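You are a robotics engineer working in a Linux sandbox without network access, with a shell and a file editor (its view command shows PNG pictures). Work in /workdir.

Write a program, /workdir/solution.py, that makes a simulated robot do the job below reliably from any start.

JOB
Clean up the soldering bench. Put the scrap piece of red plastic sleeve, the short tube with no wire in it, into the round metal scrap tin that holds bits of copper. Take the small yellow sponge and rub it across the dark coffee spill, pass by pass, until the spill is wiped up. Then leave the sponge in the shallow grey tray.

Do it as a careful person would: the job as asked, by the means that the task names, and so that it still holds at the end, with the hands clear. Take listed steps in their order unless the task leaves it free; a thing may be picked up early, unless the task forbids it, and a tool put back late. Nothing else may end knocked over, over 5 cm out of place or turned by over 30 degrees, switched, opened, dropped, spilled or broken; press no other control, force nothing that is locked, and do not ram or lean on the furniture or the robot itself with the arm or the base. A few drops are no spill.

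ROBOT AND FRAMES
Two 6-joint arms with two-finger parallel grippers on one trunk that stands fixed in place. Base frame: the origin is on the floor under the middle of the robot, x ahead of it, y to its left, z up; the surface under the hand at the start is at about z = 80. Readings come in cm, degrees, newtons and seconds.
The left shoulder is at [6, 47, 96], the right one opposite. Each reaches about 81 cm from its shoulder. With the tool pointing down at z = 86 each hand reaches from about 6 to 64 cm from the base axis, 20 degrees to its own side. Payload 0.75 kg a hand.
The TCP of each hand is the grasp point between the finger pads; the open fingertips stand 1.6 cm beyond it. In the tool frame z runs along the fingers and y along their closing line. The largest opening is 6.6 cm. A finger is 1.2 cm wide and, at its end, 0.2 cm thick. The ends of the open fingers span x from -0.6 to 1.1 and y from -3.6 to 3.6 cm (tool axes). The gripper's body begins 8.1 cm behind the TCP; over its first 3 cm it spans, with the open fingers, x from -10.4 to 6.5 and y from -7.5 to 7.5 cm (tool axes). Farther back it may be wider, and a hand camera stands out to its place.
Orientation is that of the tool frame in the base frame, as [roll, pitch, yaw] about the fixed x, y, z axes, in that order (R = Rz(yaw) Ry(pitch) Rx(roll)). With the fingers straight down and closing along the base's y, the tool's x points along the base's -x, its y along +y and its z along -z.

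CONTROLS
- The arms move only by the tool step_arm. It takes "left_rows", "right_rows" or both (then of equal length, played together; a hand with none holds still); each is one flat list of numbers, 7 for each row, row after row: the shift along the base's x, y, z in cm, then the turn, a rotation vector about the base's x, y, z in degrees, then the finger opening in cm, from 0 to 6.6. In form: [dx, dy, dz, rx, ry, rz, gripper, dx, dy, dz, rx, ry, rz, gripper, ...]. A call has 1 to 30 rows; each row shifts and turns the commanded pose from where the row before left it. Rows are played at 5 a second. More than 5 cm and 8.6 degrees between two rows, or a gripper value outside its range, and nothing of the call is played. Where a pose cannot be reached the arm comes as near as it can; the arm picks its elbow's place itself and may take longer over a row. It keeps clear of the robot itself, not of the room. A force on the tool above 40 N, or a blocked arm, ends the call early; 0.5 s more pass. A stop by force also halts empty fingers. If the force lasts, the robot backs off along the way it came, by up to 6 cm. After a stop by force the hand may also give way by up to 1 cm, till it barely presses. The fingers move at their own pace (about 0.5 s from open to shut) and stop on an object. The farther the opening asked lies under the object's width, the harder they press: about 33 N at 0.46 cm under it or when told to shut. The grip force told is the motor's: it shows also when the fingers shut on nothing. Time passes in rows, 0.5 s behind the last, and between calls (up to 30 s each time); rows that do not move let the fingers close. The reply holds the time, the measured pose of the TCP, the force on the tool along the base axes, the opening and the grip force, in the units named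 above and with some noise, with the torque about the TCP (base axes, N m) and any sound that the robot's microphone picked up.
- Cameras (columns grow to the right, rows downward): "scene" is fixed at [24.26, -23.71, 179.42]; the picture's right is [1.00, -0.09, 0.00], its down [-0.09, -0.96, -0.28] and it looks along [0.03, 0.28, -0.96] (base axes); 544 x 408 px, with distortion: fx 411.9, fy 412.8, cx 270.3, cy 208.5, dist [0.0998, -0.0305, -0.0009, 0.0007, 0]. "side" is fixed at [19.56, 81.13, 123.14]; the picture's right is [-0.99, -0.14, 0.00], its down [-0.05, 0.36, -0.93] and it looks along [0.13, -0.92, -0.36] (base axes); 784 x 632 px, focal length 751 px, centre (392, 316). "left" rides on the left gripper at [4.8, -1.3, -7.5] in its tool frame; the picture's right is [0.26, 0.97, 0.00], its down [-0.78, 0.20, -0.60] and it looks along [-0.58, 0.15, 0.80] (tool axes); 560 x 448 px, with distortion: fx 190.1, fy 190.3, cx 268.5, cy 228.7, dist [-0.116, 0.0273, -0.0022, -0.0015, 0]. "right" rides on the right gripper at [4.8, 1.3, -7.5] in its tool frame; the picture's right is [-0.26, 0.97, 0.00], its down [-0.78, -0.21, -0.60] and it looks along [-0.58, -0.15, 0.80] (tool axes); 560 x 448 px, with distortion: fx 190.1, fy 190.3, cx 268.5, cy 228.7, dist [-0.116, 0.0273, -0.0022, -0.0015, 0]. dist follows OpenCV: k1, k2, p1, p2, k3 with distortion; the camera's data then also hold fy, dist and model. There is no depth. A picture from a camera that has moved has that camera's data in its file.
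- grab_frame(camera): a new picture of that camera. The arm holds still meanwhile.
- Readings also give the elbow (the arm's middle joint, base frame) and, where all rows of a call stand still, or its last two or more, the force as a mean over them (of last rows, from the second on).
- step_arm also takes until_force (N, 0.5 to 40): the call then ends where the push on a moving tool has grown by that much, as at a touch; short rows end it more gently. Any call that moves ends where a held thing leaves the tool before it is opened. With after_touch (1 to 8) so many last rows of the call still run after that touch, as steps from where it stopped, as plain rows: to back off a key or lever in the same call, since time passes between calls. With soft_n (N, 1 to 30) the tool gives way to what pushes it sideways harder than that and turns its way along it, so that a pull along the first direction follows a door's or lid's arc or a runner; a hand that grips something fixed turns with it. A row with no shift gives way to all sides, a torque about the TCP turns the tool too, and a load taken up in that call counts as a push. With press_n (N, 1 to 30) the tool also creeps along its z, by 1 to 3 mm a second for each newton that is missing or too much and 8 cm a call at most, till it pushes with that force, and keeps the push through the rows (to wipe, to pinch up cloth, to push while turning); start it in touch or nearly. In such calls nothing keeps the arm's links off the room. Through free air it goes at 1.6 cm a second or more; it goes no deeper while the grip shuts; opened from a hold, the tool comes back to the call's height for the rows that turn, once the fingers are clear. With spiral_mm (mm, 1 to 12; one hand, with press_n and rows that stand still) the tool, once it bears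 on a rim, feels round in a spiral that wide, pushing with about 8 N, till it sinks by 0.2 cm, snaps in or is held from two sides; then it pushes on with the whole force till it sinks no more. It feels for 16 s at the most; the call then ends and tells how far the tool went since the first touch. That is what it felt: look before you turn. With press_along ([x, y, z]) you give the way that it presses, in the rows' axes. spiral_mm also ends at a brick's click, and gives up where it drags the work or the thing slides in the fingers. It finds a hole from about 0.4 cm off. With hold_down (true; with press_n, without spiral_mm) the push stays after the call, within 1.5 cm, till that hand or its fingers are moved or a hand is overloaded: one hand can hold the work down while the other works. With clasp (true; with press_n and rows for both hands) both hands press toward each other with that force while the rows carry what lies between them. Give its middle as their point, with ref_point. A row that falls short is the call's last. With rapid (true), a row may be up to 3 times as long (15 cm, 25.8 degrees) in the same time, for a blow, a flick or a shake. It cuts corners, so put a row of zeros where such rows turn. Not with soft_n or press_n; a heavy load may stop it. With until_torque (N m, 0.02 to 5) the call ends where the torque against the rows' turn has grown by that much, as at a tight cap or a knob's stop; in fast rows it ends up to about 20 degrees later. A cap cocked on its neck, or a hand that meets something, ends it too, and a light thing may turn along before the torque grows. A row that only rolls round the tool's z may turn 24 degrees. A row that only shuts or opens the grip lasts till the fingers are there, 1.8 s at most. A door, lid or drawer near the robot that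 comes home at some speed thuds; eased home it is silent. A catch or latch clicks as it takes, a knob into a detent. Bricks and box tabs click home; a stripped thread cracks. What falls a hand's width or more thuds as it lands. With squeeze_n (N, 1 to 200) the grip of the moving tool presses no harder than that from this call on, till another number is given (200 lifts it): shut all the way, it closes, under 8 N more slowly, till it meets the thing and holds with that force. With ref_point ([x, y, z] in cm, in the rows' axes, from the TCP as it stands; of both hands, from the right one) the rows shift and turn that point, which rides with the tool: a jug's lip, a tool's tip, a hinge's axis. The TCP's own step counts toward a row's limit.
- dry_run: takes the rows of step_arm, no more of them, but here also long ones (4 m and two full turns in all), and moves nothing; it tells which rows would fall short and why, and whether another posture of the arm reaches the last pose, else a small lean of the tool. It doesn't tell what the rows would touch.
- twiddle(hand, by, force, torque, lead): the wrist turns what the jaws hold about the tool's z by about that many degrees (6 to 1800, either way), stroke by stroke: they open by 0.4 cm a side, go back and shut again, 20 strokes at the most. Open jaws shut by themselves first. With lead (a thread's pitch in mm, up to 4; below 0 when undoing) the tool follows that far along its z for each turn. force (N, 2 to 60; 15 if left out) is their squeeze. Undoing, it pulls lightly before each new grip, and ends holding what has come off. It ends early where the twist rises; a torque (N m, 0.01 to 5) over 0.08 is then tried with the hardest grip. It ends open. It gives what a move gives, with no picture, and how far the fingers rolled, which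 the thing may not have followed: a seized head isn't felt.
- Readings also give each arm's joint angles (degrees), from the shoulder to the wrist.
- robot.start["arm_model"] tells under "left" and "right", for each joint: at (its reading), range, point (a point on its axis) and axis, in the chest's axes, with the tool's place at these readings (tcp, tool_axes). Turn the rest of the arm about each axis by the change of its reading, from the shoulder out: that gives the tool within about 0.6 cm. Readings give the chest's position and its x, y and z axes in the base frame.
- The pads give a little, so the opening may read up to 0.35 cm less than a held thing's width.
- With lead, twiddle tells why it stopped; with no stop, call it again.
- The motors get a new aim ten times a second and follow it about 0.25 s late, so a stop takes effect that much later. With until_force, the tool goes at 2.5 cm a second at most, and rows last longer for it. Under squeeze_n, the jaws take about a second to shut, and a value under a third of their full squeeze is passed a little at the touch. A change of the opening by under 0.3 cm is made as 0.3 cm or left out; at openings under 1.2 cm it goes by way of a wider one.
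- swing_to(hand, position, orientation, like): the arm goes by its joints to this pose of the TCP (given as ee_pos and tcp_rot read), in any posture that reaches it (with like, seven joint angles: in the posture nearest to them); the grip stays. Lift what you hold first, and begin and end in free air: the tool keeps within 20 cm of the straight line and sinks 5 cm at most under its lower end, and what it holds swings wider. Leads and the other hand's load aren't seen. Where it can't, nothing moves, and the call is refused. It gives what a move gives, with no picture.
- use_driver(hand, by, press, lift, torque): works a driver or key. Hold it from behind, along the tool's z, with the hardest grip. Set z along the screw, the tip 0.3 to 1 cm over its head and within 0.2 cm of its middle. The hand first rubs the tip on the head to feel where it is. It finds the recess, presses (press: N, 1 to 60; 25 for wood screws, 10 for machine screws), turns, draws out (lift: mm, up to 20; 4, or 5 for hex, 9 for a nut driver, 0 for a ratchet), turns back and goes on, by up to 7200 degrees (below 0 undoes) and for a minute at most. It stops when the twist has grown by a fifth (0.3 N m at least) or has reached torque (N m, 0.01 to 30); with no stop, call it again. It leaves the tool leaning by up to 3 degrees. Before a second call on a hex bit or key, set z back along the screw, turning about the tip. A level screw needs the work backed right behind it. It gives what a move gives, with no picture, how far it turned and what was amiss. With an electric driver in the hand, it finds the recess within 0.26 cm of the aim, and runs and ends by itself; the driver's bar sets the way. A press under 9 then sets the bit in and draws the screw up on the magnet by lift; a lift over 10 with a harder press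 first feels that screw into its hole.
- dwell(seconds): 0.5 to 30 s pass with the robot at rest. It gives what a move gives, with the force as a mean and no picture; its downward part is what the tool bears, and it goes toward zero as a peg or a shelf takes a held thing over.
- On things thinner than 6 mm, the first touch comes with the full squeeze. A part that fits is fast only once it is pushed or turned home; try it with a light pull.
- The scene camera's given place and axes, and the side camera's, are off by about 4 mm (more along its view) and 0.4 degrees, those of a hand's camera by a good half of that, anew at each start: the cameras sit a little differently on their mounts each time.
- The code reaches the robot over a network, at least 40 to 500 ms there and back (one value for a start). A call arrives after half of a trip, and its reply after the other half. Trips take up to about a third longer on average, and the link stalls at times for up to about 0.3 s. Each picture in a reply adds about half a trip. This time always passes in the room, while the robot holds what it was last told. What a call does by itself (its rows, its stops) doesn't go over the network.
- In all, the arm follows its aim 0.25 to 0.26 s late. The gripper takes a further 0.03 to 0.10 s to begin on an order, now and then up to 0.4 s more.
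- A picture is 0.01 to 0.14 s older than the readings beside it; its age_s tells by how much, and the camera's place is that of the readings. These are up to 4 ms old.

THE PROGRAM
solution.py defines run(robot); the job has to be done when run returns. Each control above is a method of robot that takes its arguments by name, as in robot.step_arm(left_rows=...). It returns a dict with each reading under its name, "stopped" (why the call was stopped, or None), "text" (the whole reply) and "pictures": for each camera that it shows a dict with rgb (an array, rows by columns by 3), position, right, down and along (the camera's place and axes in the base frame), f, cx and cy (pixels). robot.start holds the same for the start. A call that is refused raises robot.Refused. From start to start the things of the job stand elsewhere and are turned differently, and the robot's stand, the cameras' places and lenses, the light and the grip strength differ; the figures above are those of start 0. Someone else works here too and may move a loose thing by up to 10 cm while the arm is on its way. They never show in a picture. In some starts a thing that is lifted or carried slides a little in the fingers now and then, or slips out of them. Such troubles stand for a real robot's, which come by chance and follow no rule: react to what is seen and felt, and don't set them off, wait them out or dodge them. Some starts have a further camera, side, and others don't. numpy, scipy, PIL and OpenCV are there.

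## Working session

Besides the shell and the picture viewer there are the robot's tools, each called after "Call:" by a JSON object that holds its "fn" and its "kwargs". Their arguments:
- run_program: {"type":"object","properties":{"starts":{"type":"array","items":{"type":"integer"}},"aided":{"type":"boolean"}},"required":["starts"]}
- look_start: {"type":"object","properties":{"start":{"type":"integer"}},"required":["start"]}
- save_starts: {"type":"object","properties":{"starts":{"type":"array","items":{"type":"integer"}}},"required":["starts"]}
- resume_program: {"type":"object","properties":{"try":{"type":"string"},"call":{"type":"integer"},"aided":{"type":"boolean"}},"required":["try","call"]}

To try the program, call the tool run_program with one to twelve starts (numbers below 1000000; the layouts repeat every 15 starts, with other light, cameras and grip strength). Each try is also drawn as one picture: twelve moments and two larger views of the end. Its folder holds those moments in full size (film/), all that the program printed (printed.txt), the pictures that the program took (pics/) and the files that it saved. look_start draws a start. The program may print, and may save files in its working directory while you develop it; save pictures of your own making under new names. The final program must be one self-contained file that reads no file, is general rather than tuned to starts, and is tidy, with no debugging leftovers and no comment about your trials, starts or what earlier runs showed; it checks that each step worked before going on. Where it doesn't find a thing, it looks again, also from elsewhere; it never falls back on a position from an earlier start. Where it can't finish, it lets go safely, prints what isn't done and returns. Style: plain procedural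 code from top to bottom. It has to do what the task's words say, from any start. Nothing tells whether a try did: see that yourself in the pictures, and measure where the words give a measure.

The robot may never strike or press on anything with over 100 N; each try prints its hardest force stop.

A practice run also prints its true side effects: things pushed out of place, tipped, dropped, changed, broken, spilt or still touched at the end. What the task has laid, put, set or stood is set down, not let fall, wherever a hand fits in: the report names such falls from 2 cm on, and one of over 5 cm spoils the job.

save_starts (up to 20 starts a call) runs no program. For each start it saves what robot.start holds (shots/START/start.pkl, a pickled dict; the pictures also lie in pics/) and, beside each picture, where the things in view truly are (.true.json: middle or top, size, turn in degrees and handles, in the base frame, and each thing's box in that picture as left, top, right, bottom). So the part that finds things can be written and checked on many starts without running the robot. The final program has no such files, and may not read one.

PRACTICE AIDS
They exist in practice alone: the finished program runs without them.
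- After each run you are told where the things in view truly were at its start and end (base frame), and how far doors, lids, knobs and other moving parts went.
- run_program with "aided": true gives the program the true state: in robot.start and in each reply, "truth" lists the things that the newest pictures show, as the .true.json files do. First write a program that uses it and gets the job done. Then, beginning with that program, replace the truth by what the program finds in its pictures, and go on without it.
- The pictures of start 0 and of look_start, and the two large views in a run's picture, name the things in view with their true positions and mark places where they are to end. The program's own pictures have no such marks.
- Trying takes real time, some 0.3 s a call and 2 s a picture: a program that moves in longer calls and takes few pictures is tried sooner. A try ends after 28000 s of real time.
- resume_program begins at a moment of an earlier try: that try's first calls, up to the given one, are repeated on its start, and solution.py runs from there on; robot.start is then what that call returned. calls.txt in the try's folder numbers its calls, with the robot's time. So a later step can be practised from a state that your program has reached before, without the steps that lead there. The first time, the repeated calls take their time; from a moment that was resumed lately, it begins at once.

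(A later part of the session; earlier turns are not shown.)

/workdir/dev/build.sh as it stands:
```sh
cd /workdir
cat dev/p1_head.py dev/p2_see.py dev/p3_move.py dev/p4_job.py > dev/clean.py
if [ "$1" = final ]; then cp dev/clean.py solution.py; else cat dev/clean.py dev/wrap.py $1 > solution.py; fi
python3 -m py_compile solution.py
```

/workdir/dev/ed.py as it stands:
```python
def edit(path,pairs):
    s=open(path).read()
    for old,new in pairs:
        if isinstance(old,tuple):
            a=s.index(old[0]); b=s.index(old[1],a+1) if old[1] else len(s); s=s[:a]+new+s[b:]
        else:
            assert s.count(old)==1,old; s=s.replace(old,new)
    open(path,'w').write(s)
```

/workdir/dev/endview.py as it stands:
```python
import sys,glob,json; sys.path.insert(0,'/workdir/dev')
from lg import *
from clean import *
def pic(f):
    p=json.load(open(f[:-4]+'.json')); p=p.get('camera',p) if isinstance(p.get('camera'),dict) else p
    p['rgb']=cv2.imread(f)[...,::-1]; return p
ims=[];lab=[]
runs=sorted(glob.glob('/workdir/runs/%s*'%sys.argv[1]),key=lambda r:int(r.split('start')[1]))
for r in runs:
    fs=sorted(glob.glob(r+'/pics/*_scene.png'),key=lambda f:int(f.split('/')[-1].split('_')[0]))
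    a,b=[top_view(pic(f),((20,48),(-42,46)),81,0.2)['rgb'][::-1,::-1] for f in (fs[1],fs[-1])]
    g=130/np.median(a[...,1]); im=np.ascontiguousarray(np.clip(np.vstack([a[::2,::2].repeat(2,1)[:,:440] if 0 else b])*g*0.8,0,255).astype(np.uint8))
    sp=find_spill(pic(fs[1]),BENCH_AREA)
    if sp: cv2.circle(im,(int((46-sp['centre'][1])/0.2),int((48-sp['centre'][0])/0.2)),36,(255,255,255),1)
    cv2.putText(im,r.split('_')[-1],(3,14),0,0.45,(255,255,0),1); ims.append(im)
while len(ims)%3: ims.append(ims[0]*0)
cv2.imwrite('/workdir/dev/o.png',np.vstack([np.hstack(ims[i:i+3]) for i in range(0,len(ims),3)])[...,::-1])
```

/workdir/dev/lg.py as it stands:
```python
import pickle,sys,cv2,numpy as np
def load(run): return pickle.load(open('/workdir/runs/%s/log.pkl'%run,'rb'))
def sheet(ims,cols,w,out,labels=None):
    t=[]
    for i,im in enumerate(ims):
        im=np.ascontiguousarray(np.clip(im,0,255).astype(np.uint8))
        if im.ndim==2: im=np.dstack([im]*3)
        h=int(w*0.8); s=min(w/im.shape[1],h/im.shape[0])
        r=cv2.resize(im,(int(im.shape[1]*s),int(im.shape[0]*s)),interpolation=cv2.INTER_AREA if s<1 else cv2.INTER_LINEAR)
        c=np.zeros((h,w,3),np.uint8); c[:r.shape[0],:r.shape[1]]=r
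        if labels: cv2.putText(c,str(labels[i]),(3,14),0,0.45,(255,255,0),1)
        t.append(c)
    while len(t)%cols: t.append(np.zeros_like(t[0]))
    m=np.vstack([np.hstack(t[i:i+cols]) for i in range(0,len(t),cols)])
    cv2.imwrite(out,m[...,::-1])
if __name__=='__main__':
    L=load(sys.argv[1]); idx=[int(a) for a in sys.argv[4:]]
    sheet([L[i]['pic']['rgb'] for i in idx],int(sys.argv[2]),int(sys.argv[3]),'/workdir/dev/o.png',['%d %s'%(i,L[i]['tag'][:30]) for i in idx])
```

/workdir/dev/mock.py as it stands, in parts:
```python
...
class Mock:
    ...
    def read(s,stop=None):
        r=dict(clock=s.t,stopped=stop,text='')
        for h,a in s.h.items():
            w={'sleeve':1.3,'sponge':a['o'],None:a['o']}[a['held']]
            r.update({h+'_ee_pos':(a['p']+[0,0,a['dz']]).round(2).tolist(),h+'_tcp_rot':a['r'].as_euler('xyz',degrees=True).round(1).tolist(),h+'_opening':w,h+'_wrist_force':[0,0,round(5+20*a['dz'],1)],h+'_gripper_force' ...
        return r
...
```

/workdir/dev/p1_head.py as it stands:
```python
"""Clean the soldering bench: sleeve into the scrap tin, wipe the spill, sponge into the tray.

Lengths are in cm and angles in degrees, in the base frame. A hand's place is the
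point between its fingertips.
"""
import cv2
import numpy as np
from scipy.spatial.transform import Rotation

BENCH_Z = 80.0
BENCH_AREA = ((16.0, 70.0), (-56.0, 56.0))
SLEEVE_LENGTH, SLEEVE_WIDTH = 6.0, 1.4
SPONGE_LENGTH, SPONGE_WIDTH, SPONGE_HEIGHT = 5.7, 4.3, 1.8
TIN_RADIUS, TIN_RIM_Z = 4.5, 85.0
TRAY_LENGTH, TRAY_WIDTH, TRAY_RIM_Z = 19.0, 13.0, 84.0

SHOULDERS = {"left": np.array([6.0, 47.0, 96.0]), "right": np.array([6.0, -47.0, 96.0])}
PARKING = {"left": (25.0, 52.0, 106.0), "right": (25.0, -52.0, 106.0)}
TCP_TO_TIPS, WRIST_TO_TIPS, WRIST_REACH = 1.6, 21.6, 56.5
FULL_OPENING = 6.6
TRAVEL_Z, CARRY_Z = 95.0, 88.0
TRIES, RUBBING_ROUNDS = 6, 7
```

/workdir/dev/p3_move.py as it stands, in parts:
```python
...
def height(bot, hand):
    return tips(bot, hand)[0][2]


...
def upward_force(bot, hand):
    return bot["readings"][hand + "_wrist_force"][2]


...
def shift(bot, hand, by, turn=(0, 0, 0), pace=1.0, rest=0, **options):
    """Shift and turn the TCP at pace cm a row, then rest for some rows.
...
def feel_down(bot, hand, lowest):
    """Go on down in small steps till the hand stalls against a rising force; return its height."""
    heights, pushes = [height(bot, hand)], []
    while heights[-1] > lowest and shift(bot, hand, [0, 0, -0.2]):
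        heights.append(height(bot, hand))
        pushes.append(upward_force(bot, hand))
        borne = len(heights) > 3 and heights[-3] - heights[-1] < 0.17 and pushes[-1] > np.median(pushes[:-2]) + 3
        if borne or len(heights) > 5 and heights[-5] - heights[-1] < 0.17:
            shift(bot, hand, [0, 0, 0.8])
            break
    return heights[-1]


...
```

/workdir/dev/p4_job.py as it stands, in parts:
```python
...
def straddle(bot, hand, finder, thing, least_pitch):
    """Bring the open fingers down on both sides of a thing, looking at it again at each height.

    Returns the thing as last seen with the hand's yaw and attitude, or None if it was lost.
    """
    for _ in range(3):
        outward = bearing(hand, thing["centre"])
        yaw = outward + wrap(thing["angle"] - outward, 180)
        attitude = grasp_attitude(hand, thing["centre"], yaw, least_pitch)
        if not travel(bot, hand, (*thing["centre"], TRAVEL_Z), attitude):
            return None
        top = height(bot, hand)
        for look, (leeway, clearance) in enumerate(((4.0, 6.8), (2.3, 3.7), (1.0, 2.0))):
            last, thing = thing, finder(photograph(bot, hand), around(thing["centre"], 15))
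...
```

```bash
cd /workdir && cat > /tmp/e2.py <<'EOF'
import sys; sys.path.insert(0,'dev')
from ed import edit
edit('dev/p1_head.py',[('FULL_OPENING = 6.6\n','FULL_OPENING = 6.6\nJOINT_FRICTION = 7.5  # newtons that a hand may read while it sinks through free air\n')])
edit('dev/p3_move.py',[('''    while heights[-1] > lowest and shift(bot, hand, [0, 0, -0.2]):
        heights.append(height(bot, hand))
        pushes.append(upward_force(bot, hand))
        borne = len(heights) > 3 and heights[-3] - heights[-1] < 0.17 and pushes[-1] > np.median(pushes[:-2]) + 3
        if borne or len(heights) > 5 and heights[-5] - heights[-1] < 0.17:
''','''    while heights[-1] > lowest and len(pushes) < 45 and shift(bot, hand, [0, 0, -0.2]):
        heights.append(height(bot, hand))
        pushes.append(upward_force(bot, hand))
        borne = len(heights) > 3 and heights[-3] - heights[-1] < 0.17 and pushes[-1] > np.median(pushes[:-2]) + 3
        stuck = len(heights) > 5 and heights[-5] - heights[-1] < 0.17
        if (borne or stuck) and pushes[-1] > JOINT_FRICTION:
''')])
edit('dev/p4_job.py',[('''    Returns the thing as last seen with the hand's yaw and attitude, or None if it was lost.
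    """
''','''    The hand's errors are learned anew on the way. Returns the thing as last seen with the
    hand's yaw and attitude, or None if it was lost.
    """
    bot["tilt_error"][hand], bot["height_error"][hand] = np.zeros(3), 0.0
''')])
EOF
python3 /tmp/e2.py && bash dev/build.sh && for m in plain moves slips late; do python3 dev/mock.py $m | tail -8; done
```

```text
   grasp sleeve aside 0.04 ahead -0.09 true rpy [179.8  -0.2 158.1]
   release sleeve [ 26.4 -28.7  82.3] falls 0.2 t61
   grasp sponge aside -0.07 ahead -0.05 true rpy [180.   14.9 102.2]
   release sponge [33.  22.8 83. ] falls 0.0 t301
plain end t307 {'sleeve': [26.4, -28.7, 82.1], 'tin': [26.5, -28.6, 80.0], 'sponge': [33.0, 22.8, 83.0], 'tray': [33.0, 23.0, 82.0]} wet max 0.000
   grasp sleeve aside -0.01 ahead -0.03 true rpy [-179.8    0.5  -58.4]
   MOVED tin t56
   release sleeve [ 24.5 -19.6  82.3] falls 0.2 t76
   MOVED sponge t90
   grasp sponge aside -0.06 ahead -0.03 true rpy [179.9  15.2 102.1]
   MOVED tray t296
   release sponge [35.7 36.  83.1] falls 0.1 t339
moves end t345 {'sleeve': [24.5, -19.6, 82.1], 'tin': [24.7, -19.5, 80.0], 'sponge': [35.7, 36.0, 83.0], 'tray': [36.0, 36.0, 82.0]} wet max 0.001
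   SLIP sponge [31.8  3.  84.8] falls 3.9 t223
STOP 153 pe_spill>look_at_spill>travel>rise>steer stopped in row 1 (hand): the held thing left the tool
   grasp sponge aside -0.04 ahead -0.01 true rpy [179.4  15.2 130.1]
   SLIP sponge [32.4  2.8 84.8] falls 3.9 t369
STOP 242 pe_spill>look_at_spill>travel>rise>steer stopped in row 1 (hand): the held thing left the tool
   grasp sponge aside -0.04 ahead -0.04 true rpy [179.5  15.2 130.2]
   release sponge [37.  28.  83.1] falls 0.1 t461
slips end t467 {'sleeve': [31.8, -26.0, 82.1], 'tin': [31.7, -25.9, 80.0], 'sponge': [37.0, 28.0, 83.0], 'tray': [38.0, 28.0, 82.0]} wet max 0.000
   grasp sleeve aside -0.01 ahead 0.03 true rpy [-179.9    1.1  -50.1]
   MOVED tin t51
   release sleeve [ 32.8 -41.8  82.3] falls 0.2 t72
   grasp sponge aside -0.07 ahead -0.05 true rpy [180.   14.9 102.1]
   MOVED tray t283
   release sponge [37.6 37.  83.1] falls 0.1 t324
late end t329 {'sleeve': [32.8, -41.8, 82.1], 'tin': [32.7, -41.5, 80.0], 'sponge': [37.6, 37.0, 83.0], 'tray': [38.0, 37.0, 82.0]} wet max 0.000
```

Call:
{"fn": "run_program", "kwargs": {"starts": [60,61,62,63,64,65,66,67,68,69,70,71], "aided": false}}

```text
start 60: the program ran to its end; ended at 352 s after 202 calls; force stops 0; side effects: none; picture: runs/013_start60/film.png
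truly, at the start (base frame, cm): insulating sleeve middle [43.6, -22.6, 80.7], turned -60.0 degrees; scrap tin middle [29.9, -26.8, 82.5], turned 165.0 degrees; tip sponge middle [52.0, 19.0, 80.9]; cooling tray middle [33.0, 28.0, 83.0], turned 0.0 degrees; copper cable lug middle [30.2, -25.6, 80.9], turned 165.0 degrees; copper cable lug middle [29.5, -27.9, 80.9], turned 165.0 degrees; unstripped lead middle [51.2, -25.0, 80.8], turned -92.0 degrees; circuit board middle [52.1, -8.0, 80.7], turned -90.0 degrees; circuit board middle [51.9, 3.1, 80.7], turned -89.0 degrees; unstripped lead middle [54.9, -25.2, 80.8], turned -90.0 degrees; unstripped lead middle [59.0, -25.1, 80.8], turned -89.0 degrees; stripped lead middle [59.5, -6.0, 80.8], turned -87.0 degrees; unstripped lead middle [62.9, -25.1, 80.8], turned -94.0 degrees; sample bench second drawer middle [35.2, -18.3, 66.6], slid to 0.0 (shut 0.0, open 32.0)
truly, at the end (base frame, cm): insulating sleeve middle [30.0, -27.0, 82.1], turned -143.0 degrees; scrap tin middle [29.9, -26.8, 82.5], turned 166.0 degrees; tip sponge middle [32.7, 28.1, 83.2]; cooling tray middle [32.7, 28.2, 83.0], turned 0.0 degrees; long-nose pliers middle [28.8, 50.3, 80.7], turned -82.0 degrees; copper cable lug middle [29.6, -27.9, 80.9], turned 166.0 degrees; copper cable lug middle [29.7, -25.5, 80.9], turned 165.0 degrees; terminated lead middle [51.0, -45.1, 80.8], turned -89.0 degrees; ribbon jumper middle [50.8, -64.9, 80.4], turned -91.0 degrees; terminated lead middle [55.2, -45.0, 80.8], turned -92.0 degrees; ribbon jumper middle [55.1, -65.1, 80.4], turned -86.0 degrees; ultrasonic splicer emergency stop middle [27.0, 90.0, 85.8], slid to 0.0 (shut 0.0, open 0.8); terminated lead middle [58.9, -45.2, 80.8],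 turned -88.0 degrees
truly, parts that move: sample bench second drawer slides from 0 (shut) to 320 (open) mm: 0 at the start, 0 to 0 on the way, 0 at the end; ultrasonic splicer emergency stop slides from 0 (shut) to 8 (open) mm: 0 at the start, 0 to 0 on the way, 0 at the end; soldering station temp dial turns from 0 (shut) to 140 (open) degrees: 70 at the start, 70 to 70 on the way, 70 at the end; sample bench first drawer slides from 0 (shut) to 320 (open) mm: 0 at the start, 0 to 0 on the way, 0 at the end; soldering station power switch turns from -7 (shut) to 7 (open) degrees: -7 at the start, -7 to -7 on the way, -7 at the end

start 61: the program ran to its end; ended at 309 s after 203 calls; force stops 0; side effects: none; picture: runs/013_start61/film.png
truly, at the start (base frame, cm): insulating sleeve middle [31.2, -15.5, 80.7], turned 66.0 degrees; scrap tin middle [31.7, -25.9, 82.5], turned -144.0 degrees; tip sponge middle [57.0, 19.0, 80.9]; cooling tray middle [38.0, 28.0, 83.0], turned 0.0 degrees; insulating tape roll middle [36.0, 29.0, 80.9], turned -147.0 degrees; copper cable lug middle [31.0, -25.0, 80.9], turned -144.0 degrees; copper cable lug middle [32.4, -26.9, 80.9], turned -144.0 degrees; circuit board middle [57.1, -8.0, 80.7], turned -90.0 degrees; unstripped lead middle [56.2, -25.0, 80.8], turned -92.0 degrees; circuit board middle [56.9, 3.1, 80.7], turned -89.0 degrees; unstripped lead middle [59.9, -25.2, 80.8], turned -90.0 degrees; stripped lead middle [64.5, -6.0, 80.8], turned -87.0 degrees; unstripped lead middle [64.0, -25.1, 80.8], turned -89.0 degrees; unstripped lead middle [67.9, -25.1, 80.8], turned -94.0 degrees; long-nose pliers middle [33.8, 50.3, 80.7], turned -82.0 degrees
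truly, at the end (base frame, cm): insulating sleeve middle [31.2, -25.8, 81.2], turned 36.0 degrees; scrap tin middle [31.7, -25.9, 82.5], turned -144.0 degrees; tip sponge middle [37.1, 27.6, 83.2]; cooling tray middle [37.8, 28.1, 83.0], turned 0.0 degrees; long-nose pliers middle [33.8, 50.3, 80.7], turned -82.0 degrees; copper cable lug middle [32.2, -27.0, 80.9], turned -144.0 degrees; insulating tape roll middle [36.0, 29.0, 80.9], turned -147.0 degrees; copper cable lug middle [30.6, -24.5, 80.9], turned -144.0 degrees; terminated lead middle [56.0, -45.1, 80.8], turned -90.0 degrees; ribbon jumper middle [55.8, -64.9, 80.4], turned -91.0 degrees
truly, parts that move: ultrasonic splicer emergency stop slides from 0 (shut) to 8 (open) mm: 0 at the start, 0 to 0 on the way, 0 at the end; soldering station temp dial turns from 0 (shut) to 140 (open) degrees: 70 at the start, 70 to 70 on the way, 70 at the end; soldering station power switch turns from -7 (shut) to 7 (open) degrees: -7 at the start, -7 to -7 on the way, -7 at the end

start 62: the program ran to its end; ended at 350 s after 213 calls; force stops 0; side effects: none; picture: runs/013_start62/film.png
truly, at the start (base frame, cm): insulating sleeve middle [30.3, -8.4, 80.7], turned 44.0 degrees; scrap tin middle [45.5, -20.6, 82.5], turned -155.0 degrees; tip sponge middle [57.0, 19.0, 80.9]; cooling tray middle [38.0, 28.0, 83.0], turned 0.0 degrees; copper cable lug middle [45.0, -19.5, 80.9], turned -155.0 degrees; copper cable lug middle [46.0, -21.7, 80.9], turned -155.0 degrees; circuit board middle [57.1, -8.0, 80.7], turned -90.0 degrees; unstripped lead middle [56.2, -25.0, 80.8], turned -92.0 degrees; unstripped lead middle [59.9, -25.2, 80.8], turned -90.0 degrees; circuit board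 middle [56.9, 3.1, 80.7], turned -89.0 degrees; sample bench second drawer middle [40.2, -18.3, 66.6], slid to 0.0 (shut 0.0, open 32.0); unstripped lead middle [64.0, -25.1, 80.8], turned -89.0 degrees; stripped lead middle [64.5, -6.0, 80.8], turned -87.0 degrees; unstripped lead middle [67.9, -25.1, 80.8], turned -94.0 degrees; terminated lead middle [56.0, -45.1, 80.8], turned -89.0 degrees; long-nose pliers middle [33.8, 50.3, 80.7], turned -82.0 degrees
truly, at the end (base frame, cm): insulating sleeve middle [45.3, -20.6, 81.1], turned 29.0 degrees; scrap tin middle [45.5, -20.6, 82.5], turned -155.0 degrees; tip sponge middle [38.1, 27.9, 83.2]; cooling tray middle [37.5, 28.3, 83.0], turned -3.0 degrees; long-nose pliers middle [33.8, 50.3, 80.7], turned -82.0 degrees; terminated lead middle [56.0, -45.1, 80.8], turned -89.0 degrees; ribbon jumper middle [55.8, -64.9, 80.4], turned -91.0 degrees
truly, parts that move: sample bench second drawer slides from 0 (shut) to 320 (open) mm: 0 at the start, 0 to 0 on the way, 0 at the end; ultrasonic splicer emergency stop slides from 0 (shut) to 8 (open) mm: 0 at the start, 0 to 0 on the way, 0 at the end; soldering station temp dial turns from 0 (shut) to 140 (open) degrees: 70 at the start, 70 to 70 on the way, 70 at the end; sample bench first drawer slides from 0 (shut) to 320 (open) mm: 0 at the start, 0 to 0 on the way, 0 at the end; soldering station power switch turns from -7 (shut) to 7 (open) degrees: -7 at the start, -7 to -7 on the way, -7 at the end; hot air station air dial turns from 0 (shut) to 140 (open) degrees: 0 at the start, 0 to 0 on the way, 0 at the end

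start 63: the program ran to its end; ended at 330 s after 211 calls; force stops 0; side effects: none; picture: runs/013_start63/film.png
truly, at the start (base frame, cm): insulating sleeve middle [44.0, -28.0, 80.7], turned -169.0 degrees; scrap tin middle [30.2, -31.9, 82.5], turned -146.0 degrees; tip sponge middle [52.0, 14.0, 80.9]; cooling tray middle [33.0, 23.0, 83.0], turned 0.0 degrees; copper cable lug middle [29.5, -30.9, 80.9], turned -146.0 degrees; copper cable lug middle [30.8, -32.9, 80.9], turned -146.0 degrees; unstripped lead middle [51.2, -30.0, 80.8], turned -92.0 degrees; circuit board middle [52.1, -13.0, 80.7], turned -90.0 degrees; unstripped lead middle [54.9, -30.2, 80.8], turned -90.0 degrees; unstripped lead middle [59.0, -30.1, 80.8], turned -89.0 degrees; circuit board middle [51.9, -1.9, 80.7], turned -89.0 degrees; stripped lead middle [59.5, -11.0, 80.8], turned -87.0 degrees; unstripped lead middle [62.9, -30.1, 80.8], turned -94.0 degrees; terminated lead middle [51.0, -50.1, 80.8], turned -90.0 degrees; terminated lead middle [55.2, -50.0, 80.8], turned -92.0 degrees; brass wool tip cleaner middle [69.0, -9.0, 81.6], turned -90.0 degrees
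truly, at the end (base frame, cm): insulating sleeve middle [29.9, -32.2, 81.6], turned -148.0 degrees; scrap tin middle [30.3, -31.9, 82.5], turned -146.0 degrees; tip sponge middle [33.6, 22.7, 83.2]; cooling tray middle [32.8, 23.3, 83.0], turned 0.0 degrees; long-nose pliers middle [28.8, 45.3, 80.7], turned -82.0 degrees; copper cable lug middle [30.9, -33.2, 80.9], turned -147.0 degrees; copper cable lug middle [29.7, -30.8, 80.9], turned -146.0 degrees; terminated lead middle [51.0, -50.1, 80.8], turned -90.0 degrees; terminated lead middle [55.2, -50.0, 80.8], turned -92.0 degrees; ribbon jumper middle [50.8, -69.9, 80.4], turned -91.0 degrees; terminated lead middle [58.9, -50.2, 80.8], turned -88.0 degrees; ribbon jumper middle [55.1, -70.1, 80.4], turned -86.0 degrees
truly, parts that move: soldering station temp dial turns from 0 (shut) to 140 (open) degrees: 70 at the start, 70 to 70 on the way, 70 at the end; soldering station power switch turns from -7 (shut) to 7 (open) degrees: -7 at the start, -7 to -7 on the way, -7 at the end

start 64: the program ran to its end; ended at 317 s after 209 calls; force stops 0; side effects: none; picture: runs/013_start64/film.png
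truly, at the start (base frame, cm): insulating sleeve middle [38.6, -11.6, 80.7], turned -22.0 degrees; scrap tin middle [26.5, -28.6, 82.5], turned 174.0 degrees; tip sponge middle [52.0, 14.0, 80.9]; cooling tray middle [33.0, 23.0, 83.0], turned 0.0 degrees; copper cable lug middle [26.6, -27.4, 80.9], turned 174.0 degrees; circuit board middle [52.1, -13.0, 80.7], turned -90.0 degrees; copper cable lug middle [26.3, -29.8, 80.9], turned 174.0 degrees; circuit board middle [51.9, -1.9, 80.7], turned -89.0 degrees; unstripped lead middle [51.2, -30.0, 80.8], turned -92.0 degrees; stripped lead middle [59.5, -11.0, 80.8], turned -87.0 degrees; unstripped lead middle [54.9, -30.2, 80.8], turned -90.0 degrees; unstripped lead middle [59.0, -30.1, 80.8], turned -89.0 degrees; unstripped lead middle [62.9, -30.1, 80.8], turned -94.0 degrees; brass wool tip cleaner middle [69.0, -9.0, 81.6], turned -90.0 degrees; long-nose pliers middle [28.8, 45.3, 80.7], turned -82.0 degrees
truly, at the end (base frame, cm): insulating sleeve middle [26.1, -28.9, 82.0], turned 44.0 degrees; scrap tin middle [26.5, -28.6, 82.5], turned 174.0 degrees; tip sponge middle [32.6, 22.8, 83.2]; cooling tray middle [32.5, 23.4, 83.0], turned 1.0 degrees; long-nose pliers middle [28.8, 45.3, 80.7], turned -82.0 degrees; copper cable lug middle [26.4, -29.7, 80.9], turned 174.0 degrees; copper cable lug middle [26.5, -27.5, 80.9], turned 174.0 degrees; terminated lead middle [51.0, -50.1, 80.8], turned -89.0 degrees; terminated lead middle [55.2, -50.0, 80.8], turned -92.0 degrees; ribbon jumper middle [50.8, -69.9, 80.4], turned -91.0 degrees; terminated lead middle [58.9, -50.2, 80.8], turned -88.0 degrees
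truly, parts that move: ultrasonic splicer emergency stop slides from 0 (shut) to 8 (open) mm: 0 at the start, 0 to 0 on the way, 0 at the end; soldering station temp dial turns from 0 (shut) to 140 (open) degrees: 70 at the start, 70 to 70 on the way, 70 at the end

start 65: the program ran to its end; ended at 312 s after 201 calls; force stops 0; side effects: none; picture: runs/013_start65/film.png
truly, at the start (base frame, cm): insulating sleeve middle [44.9, -12.7, 80.7], turned 9.0 degrees; scrap tin middle [34.8, -21.9, 82.5], turned 43.0 degrees; tip sponge middle [52.0, 19.0, 80.9]; cooling tray middle [33.0, 28.0, 83.0], turned 0.0 degrees; copper cable lug middle [34.0, -21.0, 80.9], turned 43.0 degrees; copper cable lug middle [35.7, -22.7, 80.9], turned 43.0 degrees; insulating tape roll middle [31.0, 29.0, 80.9], turned -147.0 degrees; unstripped lead middle [51.2, -25.0, 80.8], turned -92.0 degrees; circuit board middle [52.1, -8.0, 80.7], turned -90.0 degrees; circuit board middle [51.9, 3.1, 80.7], turned -89.0 degrees; unstripped lead middle [54.9, -25.2, 80.8], turned -90.0 degrees; unstripped lead middle [59.0, -25.1, 80.8], turned -89.0 degrees; stripped lead middle [59.5, -6.0, 80.8], turned -87.0 degrees; unstripped lead middle [62.9, -25.1, 80.8], turned -94.0 degrees; terminated lead middle [51.0, -45.1, 80.8], turned -89.0 degrees; terminated lead middle [55.2, -45.0, 80.8], turned -92.0 degrees
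truly, at the end (base frame, cm): insulating sleeve middle [34.4, -22.2, 81.7], turned 48.0 degrees; scrap tin middle [34.8, -21.9, 82.5], turned 43.0 degrees; tip sponge middle [32.5, 28.4, 83.2]; cooling tray middle [32.6, 28.3, 83.0], turned 0.0 degrees; long-nose pliers middle [28.8, 50.3, 80.7], turned -82.0 degrees; insulating tape roll middle [31.0, 29.0, 80.9], turned -147.0 degrees; terminated lead middle [51.0, -45.1, 80.8], turned -89.0 degrees; ribbon jumper middle [50.8, -64.9, 80.4], turned -91.0 degrees; copper cable lug middle [35.5, -22.9, 80.9], turned 43.0 degrees; terminated lead middle [55.2, -45.0, 80.8], turned -92.0 degrees; copper cable lug middle [34.0, -21.0, 80.9], turned 43.0 degrees; ribbon jumper middle [55.1, -65.1, 80.4], turned -86.0 degrees; gland nut middle [52.0, -78.0, 84.5], turned -80.0 degrees
truly, parts that move: soldering station temp dial turns from 0 (shut) to 140 (open) degrees: 70 at the start, 70 to 70 on the way, 70 at the end; soldering station power switch turns from -7 (shut) to 7 (open) degrees: -7 at the start, -7 to -7 on the way, -7 at the end

start 66: the program ran to its end; ended at 305 s after 205 calls; force stops 0; side effects: none; picture: runs/013_start66/film.png
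truly, at the start (base frame, cm): insulating sleeve middle [31.3, -10.5, 80.7], turned 28.0 degrees; scrap tin middle [34.0, -36.4, 82.5], turned -49.0 degrees; tip sponge middle [52.0, 14.0, 80.9]; cooling tray middle [33.0, 23.0, 83.0], turned 0.0 degrees; circuit board middle [52.1, -13.0, 80.7], turned -90.0 degrees; copper cable lug middle [34.9, -35.6, 80.9], turned -49.0 degrees; copper cable lug middle [33.1, -37.2, 80.9], turned -49.0 degrees; unstripped lead middle [51.2, -30.0, 80.8], turned -92.0 degrees; circuit board middle [51.9, -1.9, 80.7], turned -89.0 degrees; unstripped lead middle [54.9, -30.2, 80.8], turned -90.0 degrees; stripped lead middle [59.5, -11.0, 80.8], turned -87.0 degrees; unstripped lead middle [59.0, -30.1, 80.8], turned -89.0 degrees; unstripped lead middle [62.9, -30.1, 80.8], turned -94.0 degrees; brass wool tip cleaner middle [69.0, -9.0, 81.6], turned -90.0 degrees; terminated lead middle [51.0, -50.1, 80.8], turned -89.0 degrees
truly, at the end (base frame, cm): insulating sleeve middle [33.5, -36.3, 82.1], turned 23.0 degrees; scrap tin middle [34.0, -36.4, 82.5], turned -49.0 degrees; tip sponge middle [33.5, 22.4, 83.2]; cooling tray middle [32.6, 23.3, 83.0], turned -1.0 degrees; long-nose pliers middle [28.8, 45.3, 80.7], turned -82.0 degrees; copper cable lug middle [33.2, -37.2, 80.9], turned -49.0 degrees; copper cable lug middle [34.7, -35.6, 80.9], turned -49.0 degrees; terminated lead middle [51.0, -50.1, 80.8], turned -89.0 degrees; ultrasonic splicer emergency stop middle [27.0, 85.0, 85.8], slid to 0.0 (shut 0.0, open 0.8); terminated lead middle [55.2, -50.0, 80.8], turned -92.0 degrees; ribbon jumper middle [50.8, -69.9, 80.4], turned -91.0 degrees; terminated lead middle [58.9, -50.2, 80.8], turned -88.0 degrees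; ribbon jumper middle [55.1, -70.1, 80.4], turned -86.0 degrees
truly, parts that move: ultrasonic splicer emergency stop slides from 0 (shut) to 8 (open) mm: 0 at the start, 0 to 0 on the way, 0 at the end; soldering station temp dial turns from 0 (shut) to 140 (open) degrees: 70 at the start, 70 to 70 on the way, 70 at the end; soldering station power switch turns from -7 (shut) to 7 (open) degrees: -7 at the start, -7 to -7 on the way, -7 at the end

start 67: the program ran to its end; ended at 373 s after 203 calls; force stops 0; side effects: none; picture: runs/013_start67/film.png
truly, at the start (base frame, cm): insulating sleeve middle [29.3, -4.9, 80.7], turned 130.0 degrees; scrap tin middle [32.7, -32.5, 82.5], turned 115.0 degrees; tip sponge middle [57.0, 19.0, 80.9]; cooling tray middle [38.0, 28.0, 83.0], turned 0.0 degrees; insulating tape roll middle [36.0, 29.0, 80.9], turned -147.0 degrees; copper cable lug middle [33.8, -31.9, 80.9], turned 115.0 degrees; copper cable lug middle [31.6, -33.0, 80.9], turned 115.0 degrees; circuit board middle [57.1, -8.0, 80.7], turned -90.0 degrees; unstripped lead middle [56.2, -25.0, 80.8], turned -92.0 degrees; circuit board middle [56.9, 3.1, 80.7], turned -89.0 degrees; unstripped lead middle [59.9, -25.2, 80.8], turned -90.0 degrees; unstripped lead middle [64.0, -25.1, 80.8], turned -89.0 degrees; stripped lead middle [64.5, -6.0, 80.8], turned -87.0 degrees; unstripped lead middle [67.9, -25.1, 80.8], turned -94.0 degrees; long-nose pliers middle [33.8, 50.3, 80.7], turned -82.0 degrees; terminated lead middle [56.0, -45.1, 80.8], turned -89.0 degrees
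truly, at the end (base frame, cm): insulating sleeve middle [32.1, -31.8, 81.4], turned 30.0 degrees; scrap tin middle [32.7, -32.5, 82.5], turned 115.0 degrees; tip sponge middle [38.5, 27.6, 83.2]; cooling tray middle [37.7, 28.2, 83.0], turned 0.0 degrees; long-nose pliers middle [33.8, 50.3, 80.7], turned -82.0 degrees; copper cable lug middle [31.6, -33.0, 80.9], turned 115.0 degrees; copper cable lug middle [33.6, -32.0, 80.9], turned 115.0 degrees; insulating tape roll middle [36.0, 29.0, 80.9], turned -147.0 degrees; terminated lead middle [56.0, -45.1, 80.8], turned -89.0 degrees; ribbon jumper middle [55.8, -64.9, 80.4], turned -91.0 degrees
truly, parts that move: ultrasonic splicer emergency stop slides from 0 (shut) to 8 (open) mm: 0 at the start, 0 to 0 on the way, 0 at the end; soldering station temp dial turns from 0 (shut) to 140 (open) degrees: 70 at the start, 70 to 70 on the way, 70 at the end; soldering station power switch turns from -7 (shut) to 7 (open) degrees: -7 at the start, -7 to -7 on the way, -7 at the end

start 68: the program ran to its end; ended at 329 s after 203 calls; force stops 0; side effects: none; picture: runs/013_start68/film.png
truly, at the start (base frame, cm): insulating sleeve middle [37.3, -13.3, 80.7], turned 145.0 degrees; scrap tin middle [32.5, -26.3, 82.5], turned -36.0 degrees; tip sponge middle [52.0, 19.0, 80.9]; cooling tray middle [33.0, 28.0, 83.0], turned 0.0 degrees; copper cable lug middle [33.2, -25.4, 80.9], turned -36.0 degrees; copper cable lug middle [31.8, -27.3, 80.9], turned -36.0 degrees; unstripped lead middle [51.2, -25.0, 80.8], turned -92.0 degrees; circuit board middle [51.9, 3.1, 80.7], turned -89.0 degrees; circuit board middle [52.1, -8.0, 80.7], turned -90.0 degrees; unstripped lead middle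 [54.9, -25.2, 80.8], turned -90.0 degrees; unstripped lead middle [59.0, -25.1, 80.8], turned -89.0 degrees; stripped lead middle [59.5, -6.0, 80.8], turned -87.0 degrees; unstripped lead middle [62.9, -25.1, 80.8], turned -94.0 degrees; terminated lead middle [51.0, -45.1, 80.8], turned -89.0 degrees; terminated lead middle [55.2, -45.0, 80.8], turned -92.0 degrees; soldering iron cord middle [70.8, 15.1, 81.0]
truly, at the end (base frame, cm): insulating sleeve middle [32.8, -27.0, 81.7], turned -136.0 degrees; scrap tin middle [32.5, -26.3, 82.5], turned -36.0 degrees; tip sponge middle [32.8, 27.8, 83.2]; cooling tray middle [32.5, 28.4, 83.0], turned 1.0 degrees; long-nose pliers middle [28.8, 50.3, 80.7], turned -82.0 degrees; copper cable lug middle [31.4, -27.1, 80.9], turned -37.0 degrees; terminated lead middle [51.0, -45.1, 80.8], turned -89.0 degrees; copper cable lug middle [33.2, -25.3, 80.9], turned -36.0 degrees; ribbon jumper middle [50.8, -64.9, 80.4], turned -91.0 degrees; terminated lead middle [55.2, -45.0, 80.8], turned -92.0 degrees; ribbon jumper middle [55.1, -65.1, 80.4], turned -86.0 degrees; terminated lead middle [58.9, -45.2, 80.8], turned -88.0 degrees; gland nut middle [52.0, -78.0, 84.5], turned -80.0 degrees
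truly, parts that move: soldering station temp dial turns from 0 (shut) to 140 (open) degrees: 70 at the start, 70 to 70 on the way, 70 at the end; soldering station power switch turns from -7 (shut) to 7 (open) degrees: -7 at the start, -7 to -7 on the way, -7 at the end

start 69: the program ran to its end; ended at 389 s after 214 calls; force stops 0; side effects: none; picture: runs/013_start69/film.png
truly, at the start (base frame, cm): insulating sleeve middle [26.4, -5.8, 80.7], turned 133.0 degrees; scrap tin middle [36.9, -17.4, 82.5], turned 48.0 degrees; tip sponge middle [52.0, 24.0, 80.9]; cooling tray middle [33.0, 33.0, 83.0], turned 0.0 degrees; copper cable lug middle [36.0, -16.6, 80.9], turned 48.0 degrees; copper cable lug middle [37.8, -18.2, 80.9], turned 48.0 degrees; circuit board middle [52.1, -3.0, 80.7], turned -90.0 degrees; unstripped lead middle [51.2, -20.0, 80.8], turned -92.0 degrees; circuit board middle [51.9, 8.1, 80.7], turned -89.0 degrees; unstripped lead middle [54.9, -20.2, 80.8], turned -90.0 degrees; stripped lead middle [59.5, -1.0, 80.8], turned -87.0 degrees; unstripped lead middle [59.0, -20.1, 80.8], turned -89.0 degrees; unstripped lead middle [62.9, -20.1, 80.8], turned -94.0 degrees; brass wool tip cleaner middle [69.0, 1.0, 81.6], turned -90.0 degrees; terminated lead middle [51.0, -40.1, 80.8], turned -90.0 degrees; terminated lead middle [55.2, -40.0, 80.8], turned -92.0 degrees
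truly, at the end (base frame, cm): insulating sleeve middle [36.8, -17.6, 81.7], turned 49.0 degrees; scrap tin middle [36.9, -17.4, 82.5], turned 48.0 degrees; tip sponge middle [32.8, 33.2, 83.2]; cooling tray middle [32.8, 33.1, 83.0], turned 0.0 degrees; long-nose pliers middle [28.8, 55.3, 80.7], turned -82.0 degrees; ribbon jumper middle [50.8, -59.9, 80.4], turned -91.0 degrees; terminated lead middle [51.0, -40.1, 80.8], turned -90.0 degrees; gland nut middle [52.0, -73.0, 84.5], turned -80.0 degrees; ribbon jumper middle [55.1, -60.1, 80.4], turned -86.0 degrees; terminated lead middle [55.2, -40.0, 80.8], turned -92.0 degrees; cable gland middle [52.0, -73.0, 81.7], turned -80.0 degrees
truly, parts that move: soldering station temp dial turns from 0 (shut) to 140 (open) degrees: 70 at the start, 70 to 70 on the way, 70 at the end; soldering station power switch turns from -7 (shut) to 7 (open) degrees: -7 at the start, -7 to -7 on the way, -7 at the end

start 70: the program ran to its end; ended at 295 s after 206 calls; force stops 0; side effects: none; picture: runs/013_start70/film.png
truly, at the start (base frame, cm): insulating sleeve middle [33.6, -21.8, 80.7], turned 89.0 degrees; scrap tin middle [37.3, -33.6, 82.5], turned -98.0 degrees; tip sponge middle [52.0, 19.0, 80.9]; cooling tray middle [33.0, 28.0, 83.0], turned 0.0 degrees; copper cable lug middle [36.1, -33.5, 80.9], turned -98.0 degrees; circuit board middle [52.1, -8.0, 80.7], turned -90.0 degrees; unstripped lead middle [51.2, -25.0, 80.8], turned -92.0 degrees; copper cable lug middle [38.5, -33.8, 80.9], turned -98.0 degrees; unstripped lead middle [54.9, -25.2, 80.8], turned -90.0 degrees; circuit board middle [51.9, 3.1, 80.7], turned -89.0 degrees; unstripped lead middle [59.0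, -25.1, 80.8], turned -89.0 degrees; stripped lead middle [59.5, -6.0, 80.8], turned -87.0 degrees; unstripped lead middle [62.9, -25.1, 80.8], turned -94.0 degrees; terminated lead middle [51.0, -45.1, 80.8], turned -89.0 degrees; brass wool tip cleaner middle [69.0, -4.0, 81.6], turned -90.0 degrees; terminated lead middle [55.2, -45.0, 80.8], turned -92.0 degrees
truly, at the end (base frame, cm): insulating sleeve middle [36.9, -34.2, 81.9], turned 21.0 degrees; scrap tin middle [37.2, -33.7, 82.5], turned -98.0 degrees; tip sponge middle [33.1, 27.8, 83.2]; cooling tray middle [32.7, 28.3, 83.0], turned 0.0 degrees; long-nose pliers middle [28.8, 50.3, 80.7], turned -82.0 degrees; copper cable lug middle [35.8, -32.9, 80.9], turned -95.0 degrees; copper cable lug middle [38.5, -33.9, 80.9], turned -98.0 degrees; terminated lead middle [51.0, -45.1, 80.8], turned -89.0 degrees; ribbon jumper middle [50.8, -64.9, 80.4], turned -91.0 degrees; terminated lead middle [55.2, -45.0, 80.8], turned -92.0 degrees; ribbon jumper middle [55.1, -65.1, 80.4], turned -86.0 degrees; gland nut middle [52.0, -78.0, 84.5], turned -80.0 degrees; terminated lead middle [58.9, -45.2, 80.8], turned -88.0 degrees
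truly, parts that move: ultrasonic splicer emergency stop slides from 0 (shut) to 8 (open) mm: 0 at the start, 0 to 0 on the way, 0 at the end; soldering station temp dial turns from 0 (shut) to 140 (open) degrees: 70 at the start, 70 to 70 on the way, 70 at the end; soldering station power switch turns from -7 (shut) to 7 (open) degrees: -7 at the start, -7 to -7 on the way, -7 at the end

start 71: the program ran to its end; ended at 289 s after 199 calls; force stops 0; side effects: none; picture: runs/013_start71/film.png
truly, at the start (base frame, cm): insulating sleeve middle [46.7, -2.0, 80.7], turned -94.0 degrees; scrap tin middle [41.2, -23.6, 82.5], turned 167.0 degrees; tip sponge middle [57.0, 24.0, 80.9]; cooling tray middle [38.0, 33.0, 83.0], turned 0.0 degrees; copper cable lug middle [41.4, -22.4, 80.9], turned 167.0 degrees; copper cable lug middle [40.9, -24.8, 80.9], turned 167.0 degrees; circuit board middle [56.9, 8.1, 80.7], turned -89.0 degrees; circuit board middle [57.1, -3.0, 80.7], turned -90.0 degrees; unstripped lead middle [56.2, -20.0, 80.8], turned -92.0 degrees; unstripped lead middle [59.9, -20.2, 80.8], turned -90.0 degrees; sample bench second drawer middle [40.2, -13.3, 66.6], slid to 0.0 (shut 0.0, open 32.0)
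truly, at the end (base frame, cm): insulating sleeve middle [40.5, -24.4, 81.9], turned -145.0 degrees; scrap tin middle [40.8, -23.9, 82.5], turned 167.0 degrees; tip sponge middle [36.6, 32.6, 83.2]; cooling tray middle [37.5, 33.2, 83.0], turned 0.0 degrees; long-nose pliers middle [33.8, 55.3, 80.7], turned -82.0 degrees; copper cable lug middle [40.7, -25.3, 80.9], turned 166.0 degrees; ribbon jumper middle [55.8, -59.9, 80.4], turned -91.0 degrees; copper cable lug middle [41.0, -22.7, 80.9], turned 167.0 degrees; terminated lead middle [56.0, -40.1, 80.8], turned -90.0 degrees
truly, parts that move: sample bench second drawer slides from 0 (shut) to 320 (open) mm: 0 at the start, 0 to 0 on the way, 0 at the end; soldering station temp dial turns from 0 (shut) to 140 (open) degrees: 70 at the start, 70 to 70 on the way, 70 at the end; sample bench first drawer slides from 0 (shut) to 320 (open) mm: 0 at the start, 0 to 0 on the way, 0 at the end; soldering station power switch turns from -7 (shut) to 7 (open) degrees: -7 at the start, -7 to -7 on the way, -7 at the end
```

```bash
cd /workdir && python3 dev/endview.py 013; for s in $(seq 60 71); do echo -n "$s: "; grep -a spill_remains runs/013_start$s/trace.txt | awk '{printf "%s ", $2}'; echo -n " | offsets: "; grep -a held_offset runs/013_start$s/trace.txt | awk '{printf "%.1f ", $2}'; echo -n "| touches: "; grep -a "^ *feel_down" runs/013_start$s/trace.txt | awk '{printf "%.1f ", $2}'; echo " | left-tool stops: $(grep -ac 'left the tool' runs/013_start$s/trace.txt) | printed: $(cat runs/013_start$s/printed.txt | wc -c)"; done
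```

```text
60: 4574 0 0  | offsets: -0.4 -0.4 -0.0 -0.1 -0.1 -0.1 -0.2 | touches: 80.0 81.4 80.2 80.0 80.0 82.2  | left-tool stops: 5 | printed: 0
61: 4815 0 0  | offsets: -0.4 -0.4 -0.7 -0.9 -0.8 -0.8 -0.9 | touches: 79.9 81.5 80.5 79.8 79.8 82.1  | left-tool stops: 0 | printed: 0
62: 4803 0 0  | offsets: -0.1 -0.2 -0.5 -0.7 -0.6 -0.6 -0.6 | touches: 80.1 81.3 80.2 79.9 79.8 82.2  | left-tool stops: 2 | printed: 0
63: 4839 0 0  | offsets: -0.1 -0.1 -0.5 -0.6 -0.5 -0.4 -0.5 | touches: 80.0 80.7 80.2 80.1 80.0 82.4  | left-tool stops: 4 | printed: 0
64: 4378 0 0  | offsets: -0.2 -0.2 -1.0 -1.0 -0.9 -0.9 -1.0 | touches: 80.0 81.5 81.3 80.0 79.9 82.0  | left-tool stops: 5 | printed: 0
65: 4671 0 0  | offsets: 0.0 -0.1 0.1 -0.0 0.1 0.1 -0.1 | touches: 80.0 81.4 80.0 80.0 79.9 82.3  | left-tool stops: 1 | printed: 0
66: 4842 0 0  | offsets: -0.3 -0.4 -0.3 -0.3 -0.3 -0.2 -0.4 | touches: 80.0 81.4 80.1 80.2 80.1 82.4  | left-tool stops: 5 | printed: 0
67: 4998 0 0  | offsets: -0.2 -0.2 -0.7 -0.7 -0.7 -0.5 -0.7 | touches: 79.9 81.5 80.4 80.4 80.1 82.3  | left-tool stops: 5 | printed: 0
68: 4532 0 0  | offsets: 0.0 0.1 -0.4 -0.5 -0.4 -0.4 -0.5 | touches: 79.9 81.4 80.3 79.9 79.9 82.0  | left-tool stops: 1 | printed: 0
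69: 4693 0 0  | offsets: -0.2 -0.2 -0.3 -0.5 -0.3 -0.4 -0.5 | touches: 79.9 81.5 80.1 80.2 80.2 82.6  | left-tool stops: 19 | printed: 0
70: 4765 0 0  | offsets: -0.4 -0.4 -0.4 -0.5 -0.4 -0.3 -0.5 | touches: 80.1 80.9 80.7 80.4 80.2 82.4  | left-tool stops: 2 | printed: 0
71: 4668 0 0  | offsets: -0.2 -0.3 -0.4 -0.5 -0.5 -0.4 -0.5 | touches: 80.3 81.2 80.4 80.2 80.1 82.2  | left-tool stops: 6 | printed: 0
```

View /workdir/dev/o.png

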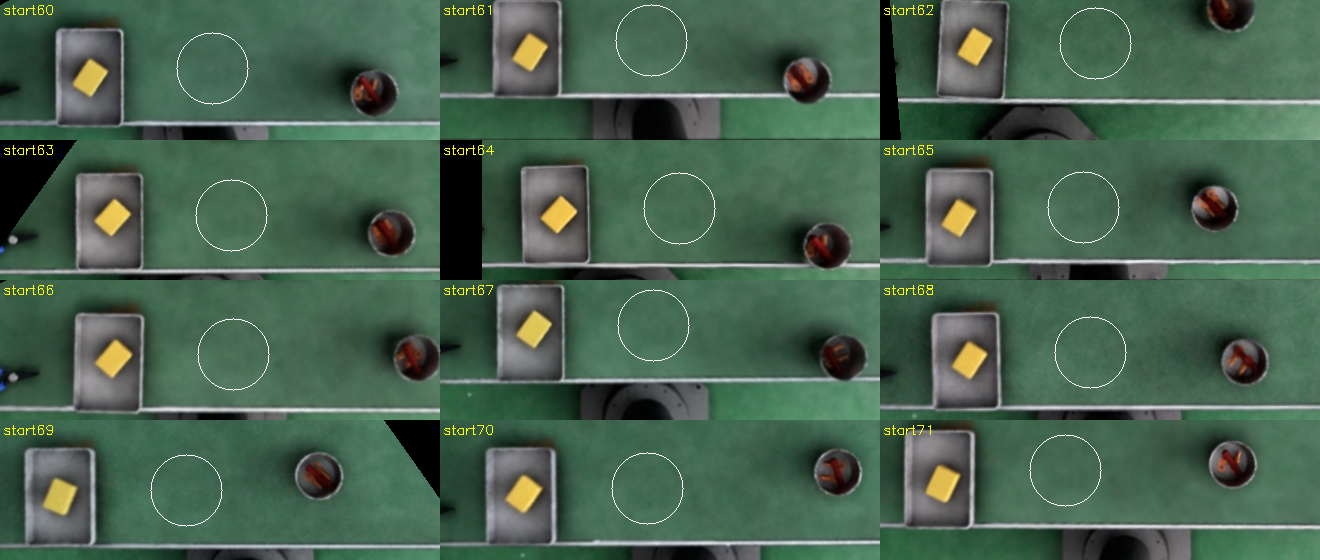

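View /workdir/runs/013_start69/film.png

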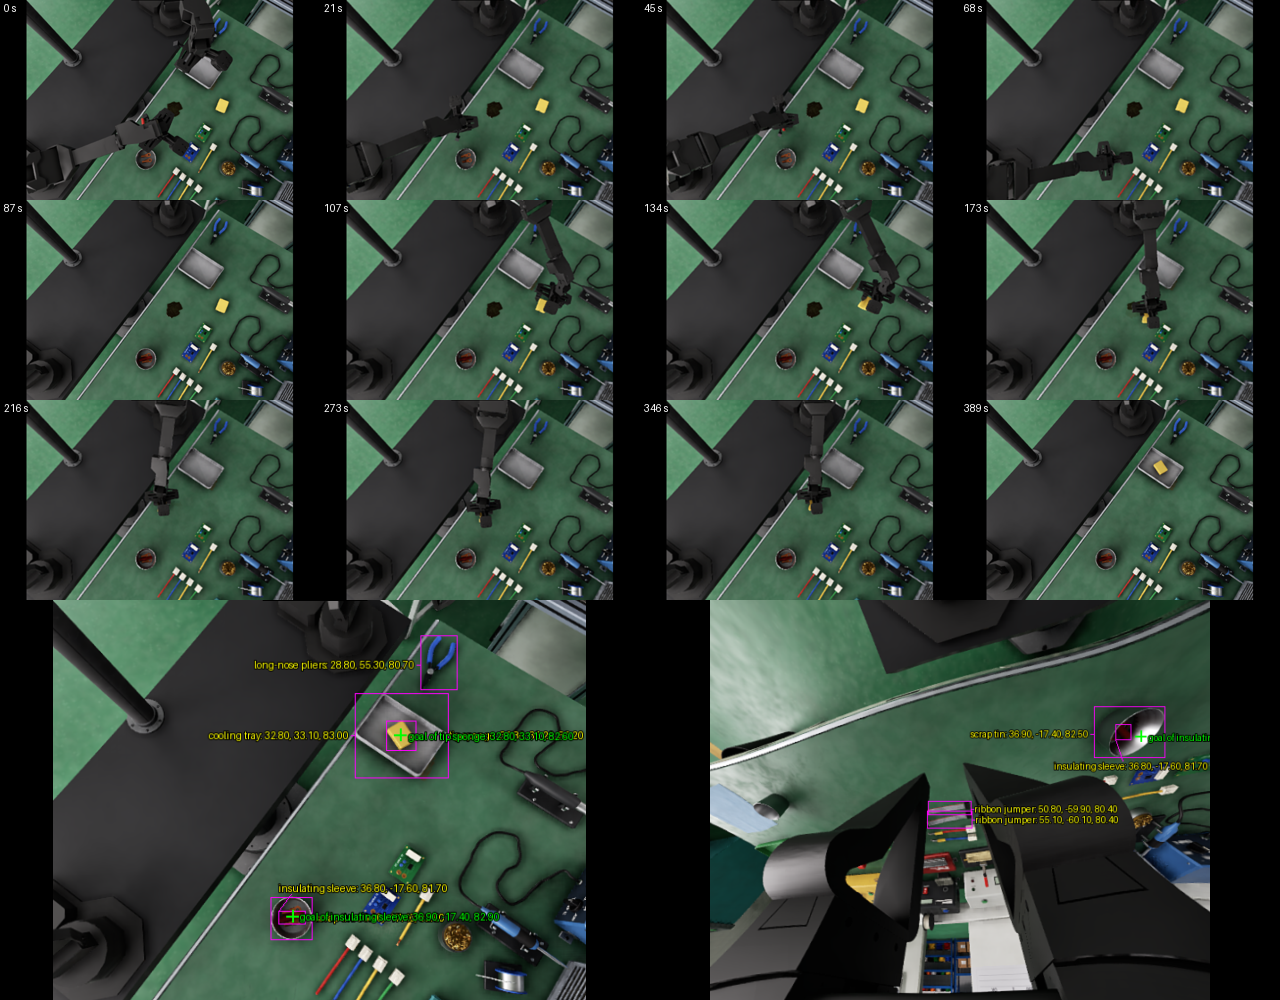

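```bash
cd /workdir && bash dev/build.sh final && wc -l solution.py && awk 'length>120' solution.py | wc -l; python3 -m pyflakes solution.py 2>&1 | head; grep -n "open(\|pickle\|truth\|import \|print(" solution.py; grep -n "#" solution.py; python3 - <<'EOF'
import ast,re
s=open('/workdir/solution.py').read()
t=ast.parse(s)
names=[n.name for n in t.body if isinstance(n,ast.FunctionDef)]
for n in t.body:
    if isinstance(n,ast.Assign):
        names+=[x.id for x in ast.walk(n.targets[0]) if isinstance(x,ast.Name)]
print('used once only:',[n for n in names if len(re.findall(r'\b'+n+r'\b',s))<2])
EOF
```

```text
717 solution.py
0
python3.13: No module named pyflakes
6:import cv2
7:import numpy as np
8:from scipy.spatial.transform import Rotation
717:            print("Not done:", step)
21:JOINT_FRICTION = 7.5  # newtons that a hand may read while it sinks through free air
26:# ---------------------------------------------------------------- seeing
204:# ---------------------------------------------------------------- moving
370:# ---------------------------------------------------------------- looking
428:# ---------------------------------------------------------------- taking things
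535:# ---------------------------------------------------------------- the sleeve
579:# ---------------------------------------------------------------- the spill and the sponge
675:                    rise(bot, hand, floor + 0.7)  # fingers that open on the floor would drag the tray
used once only: ['run']
```

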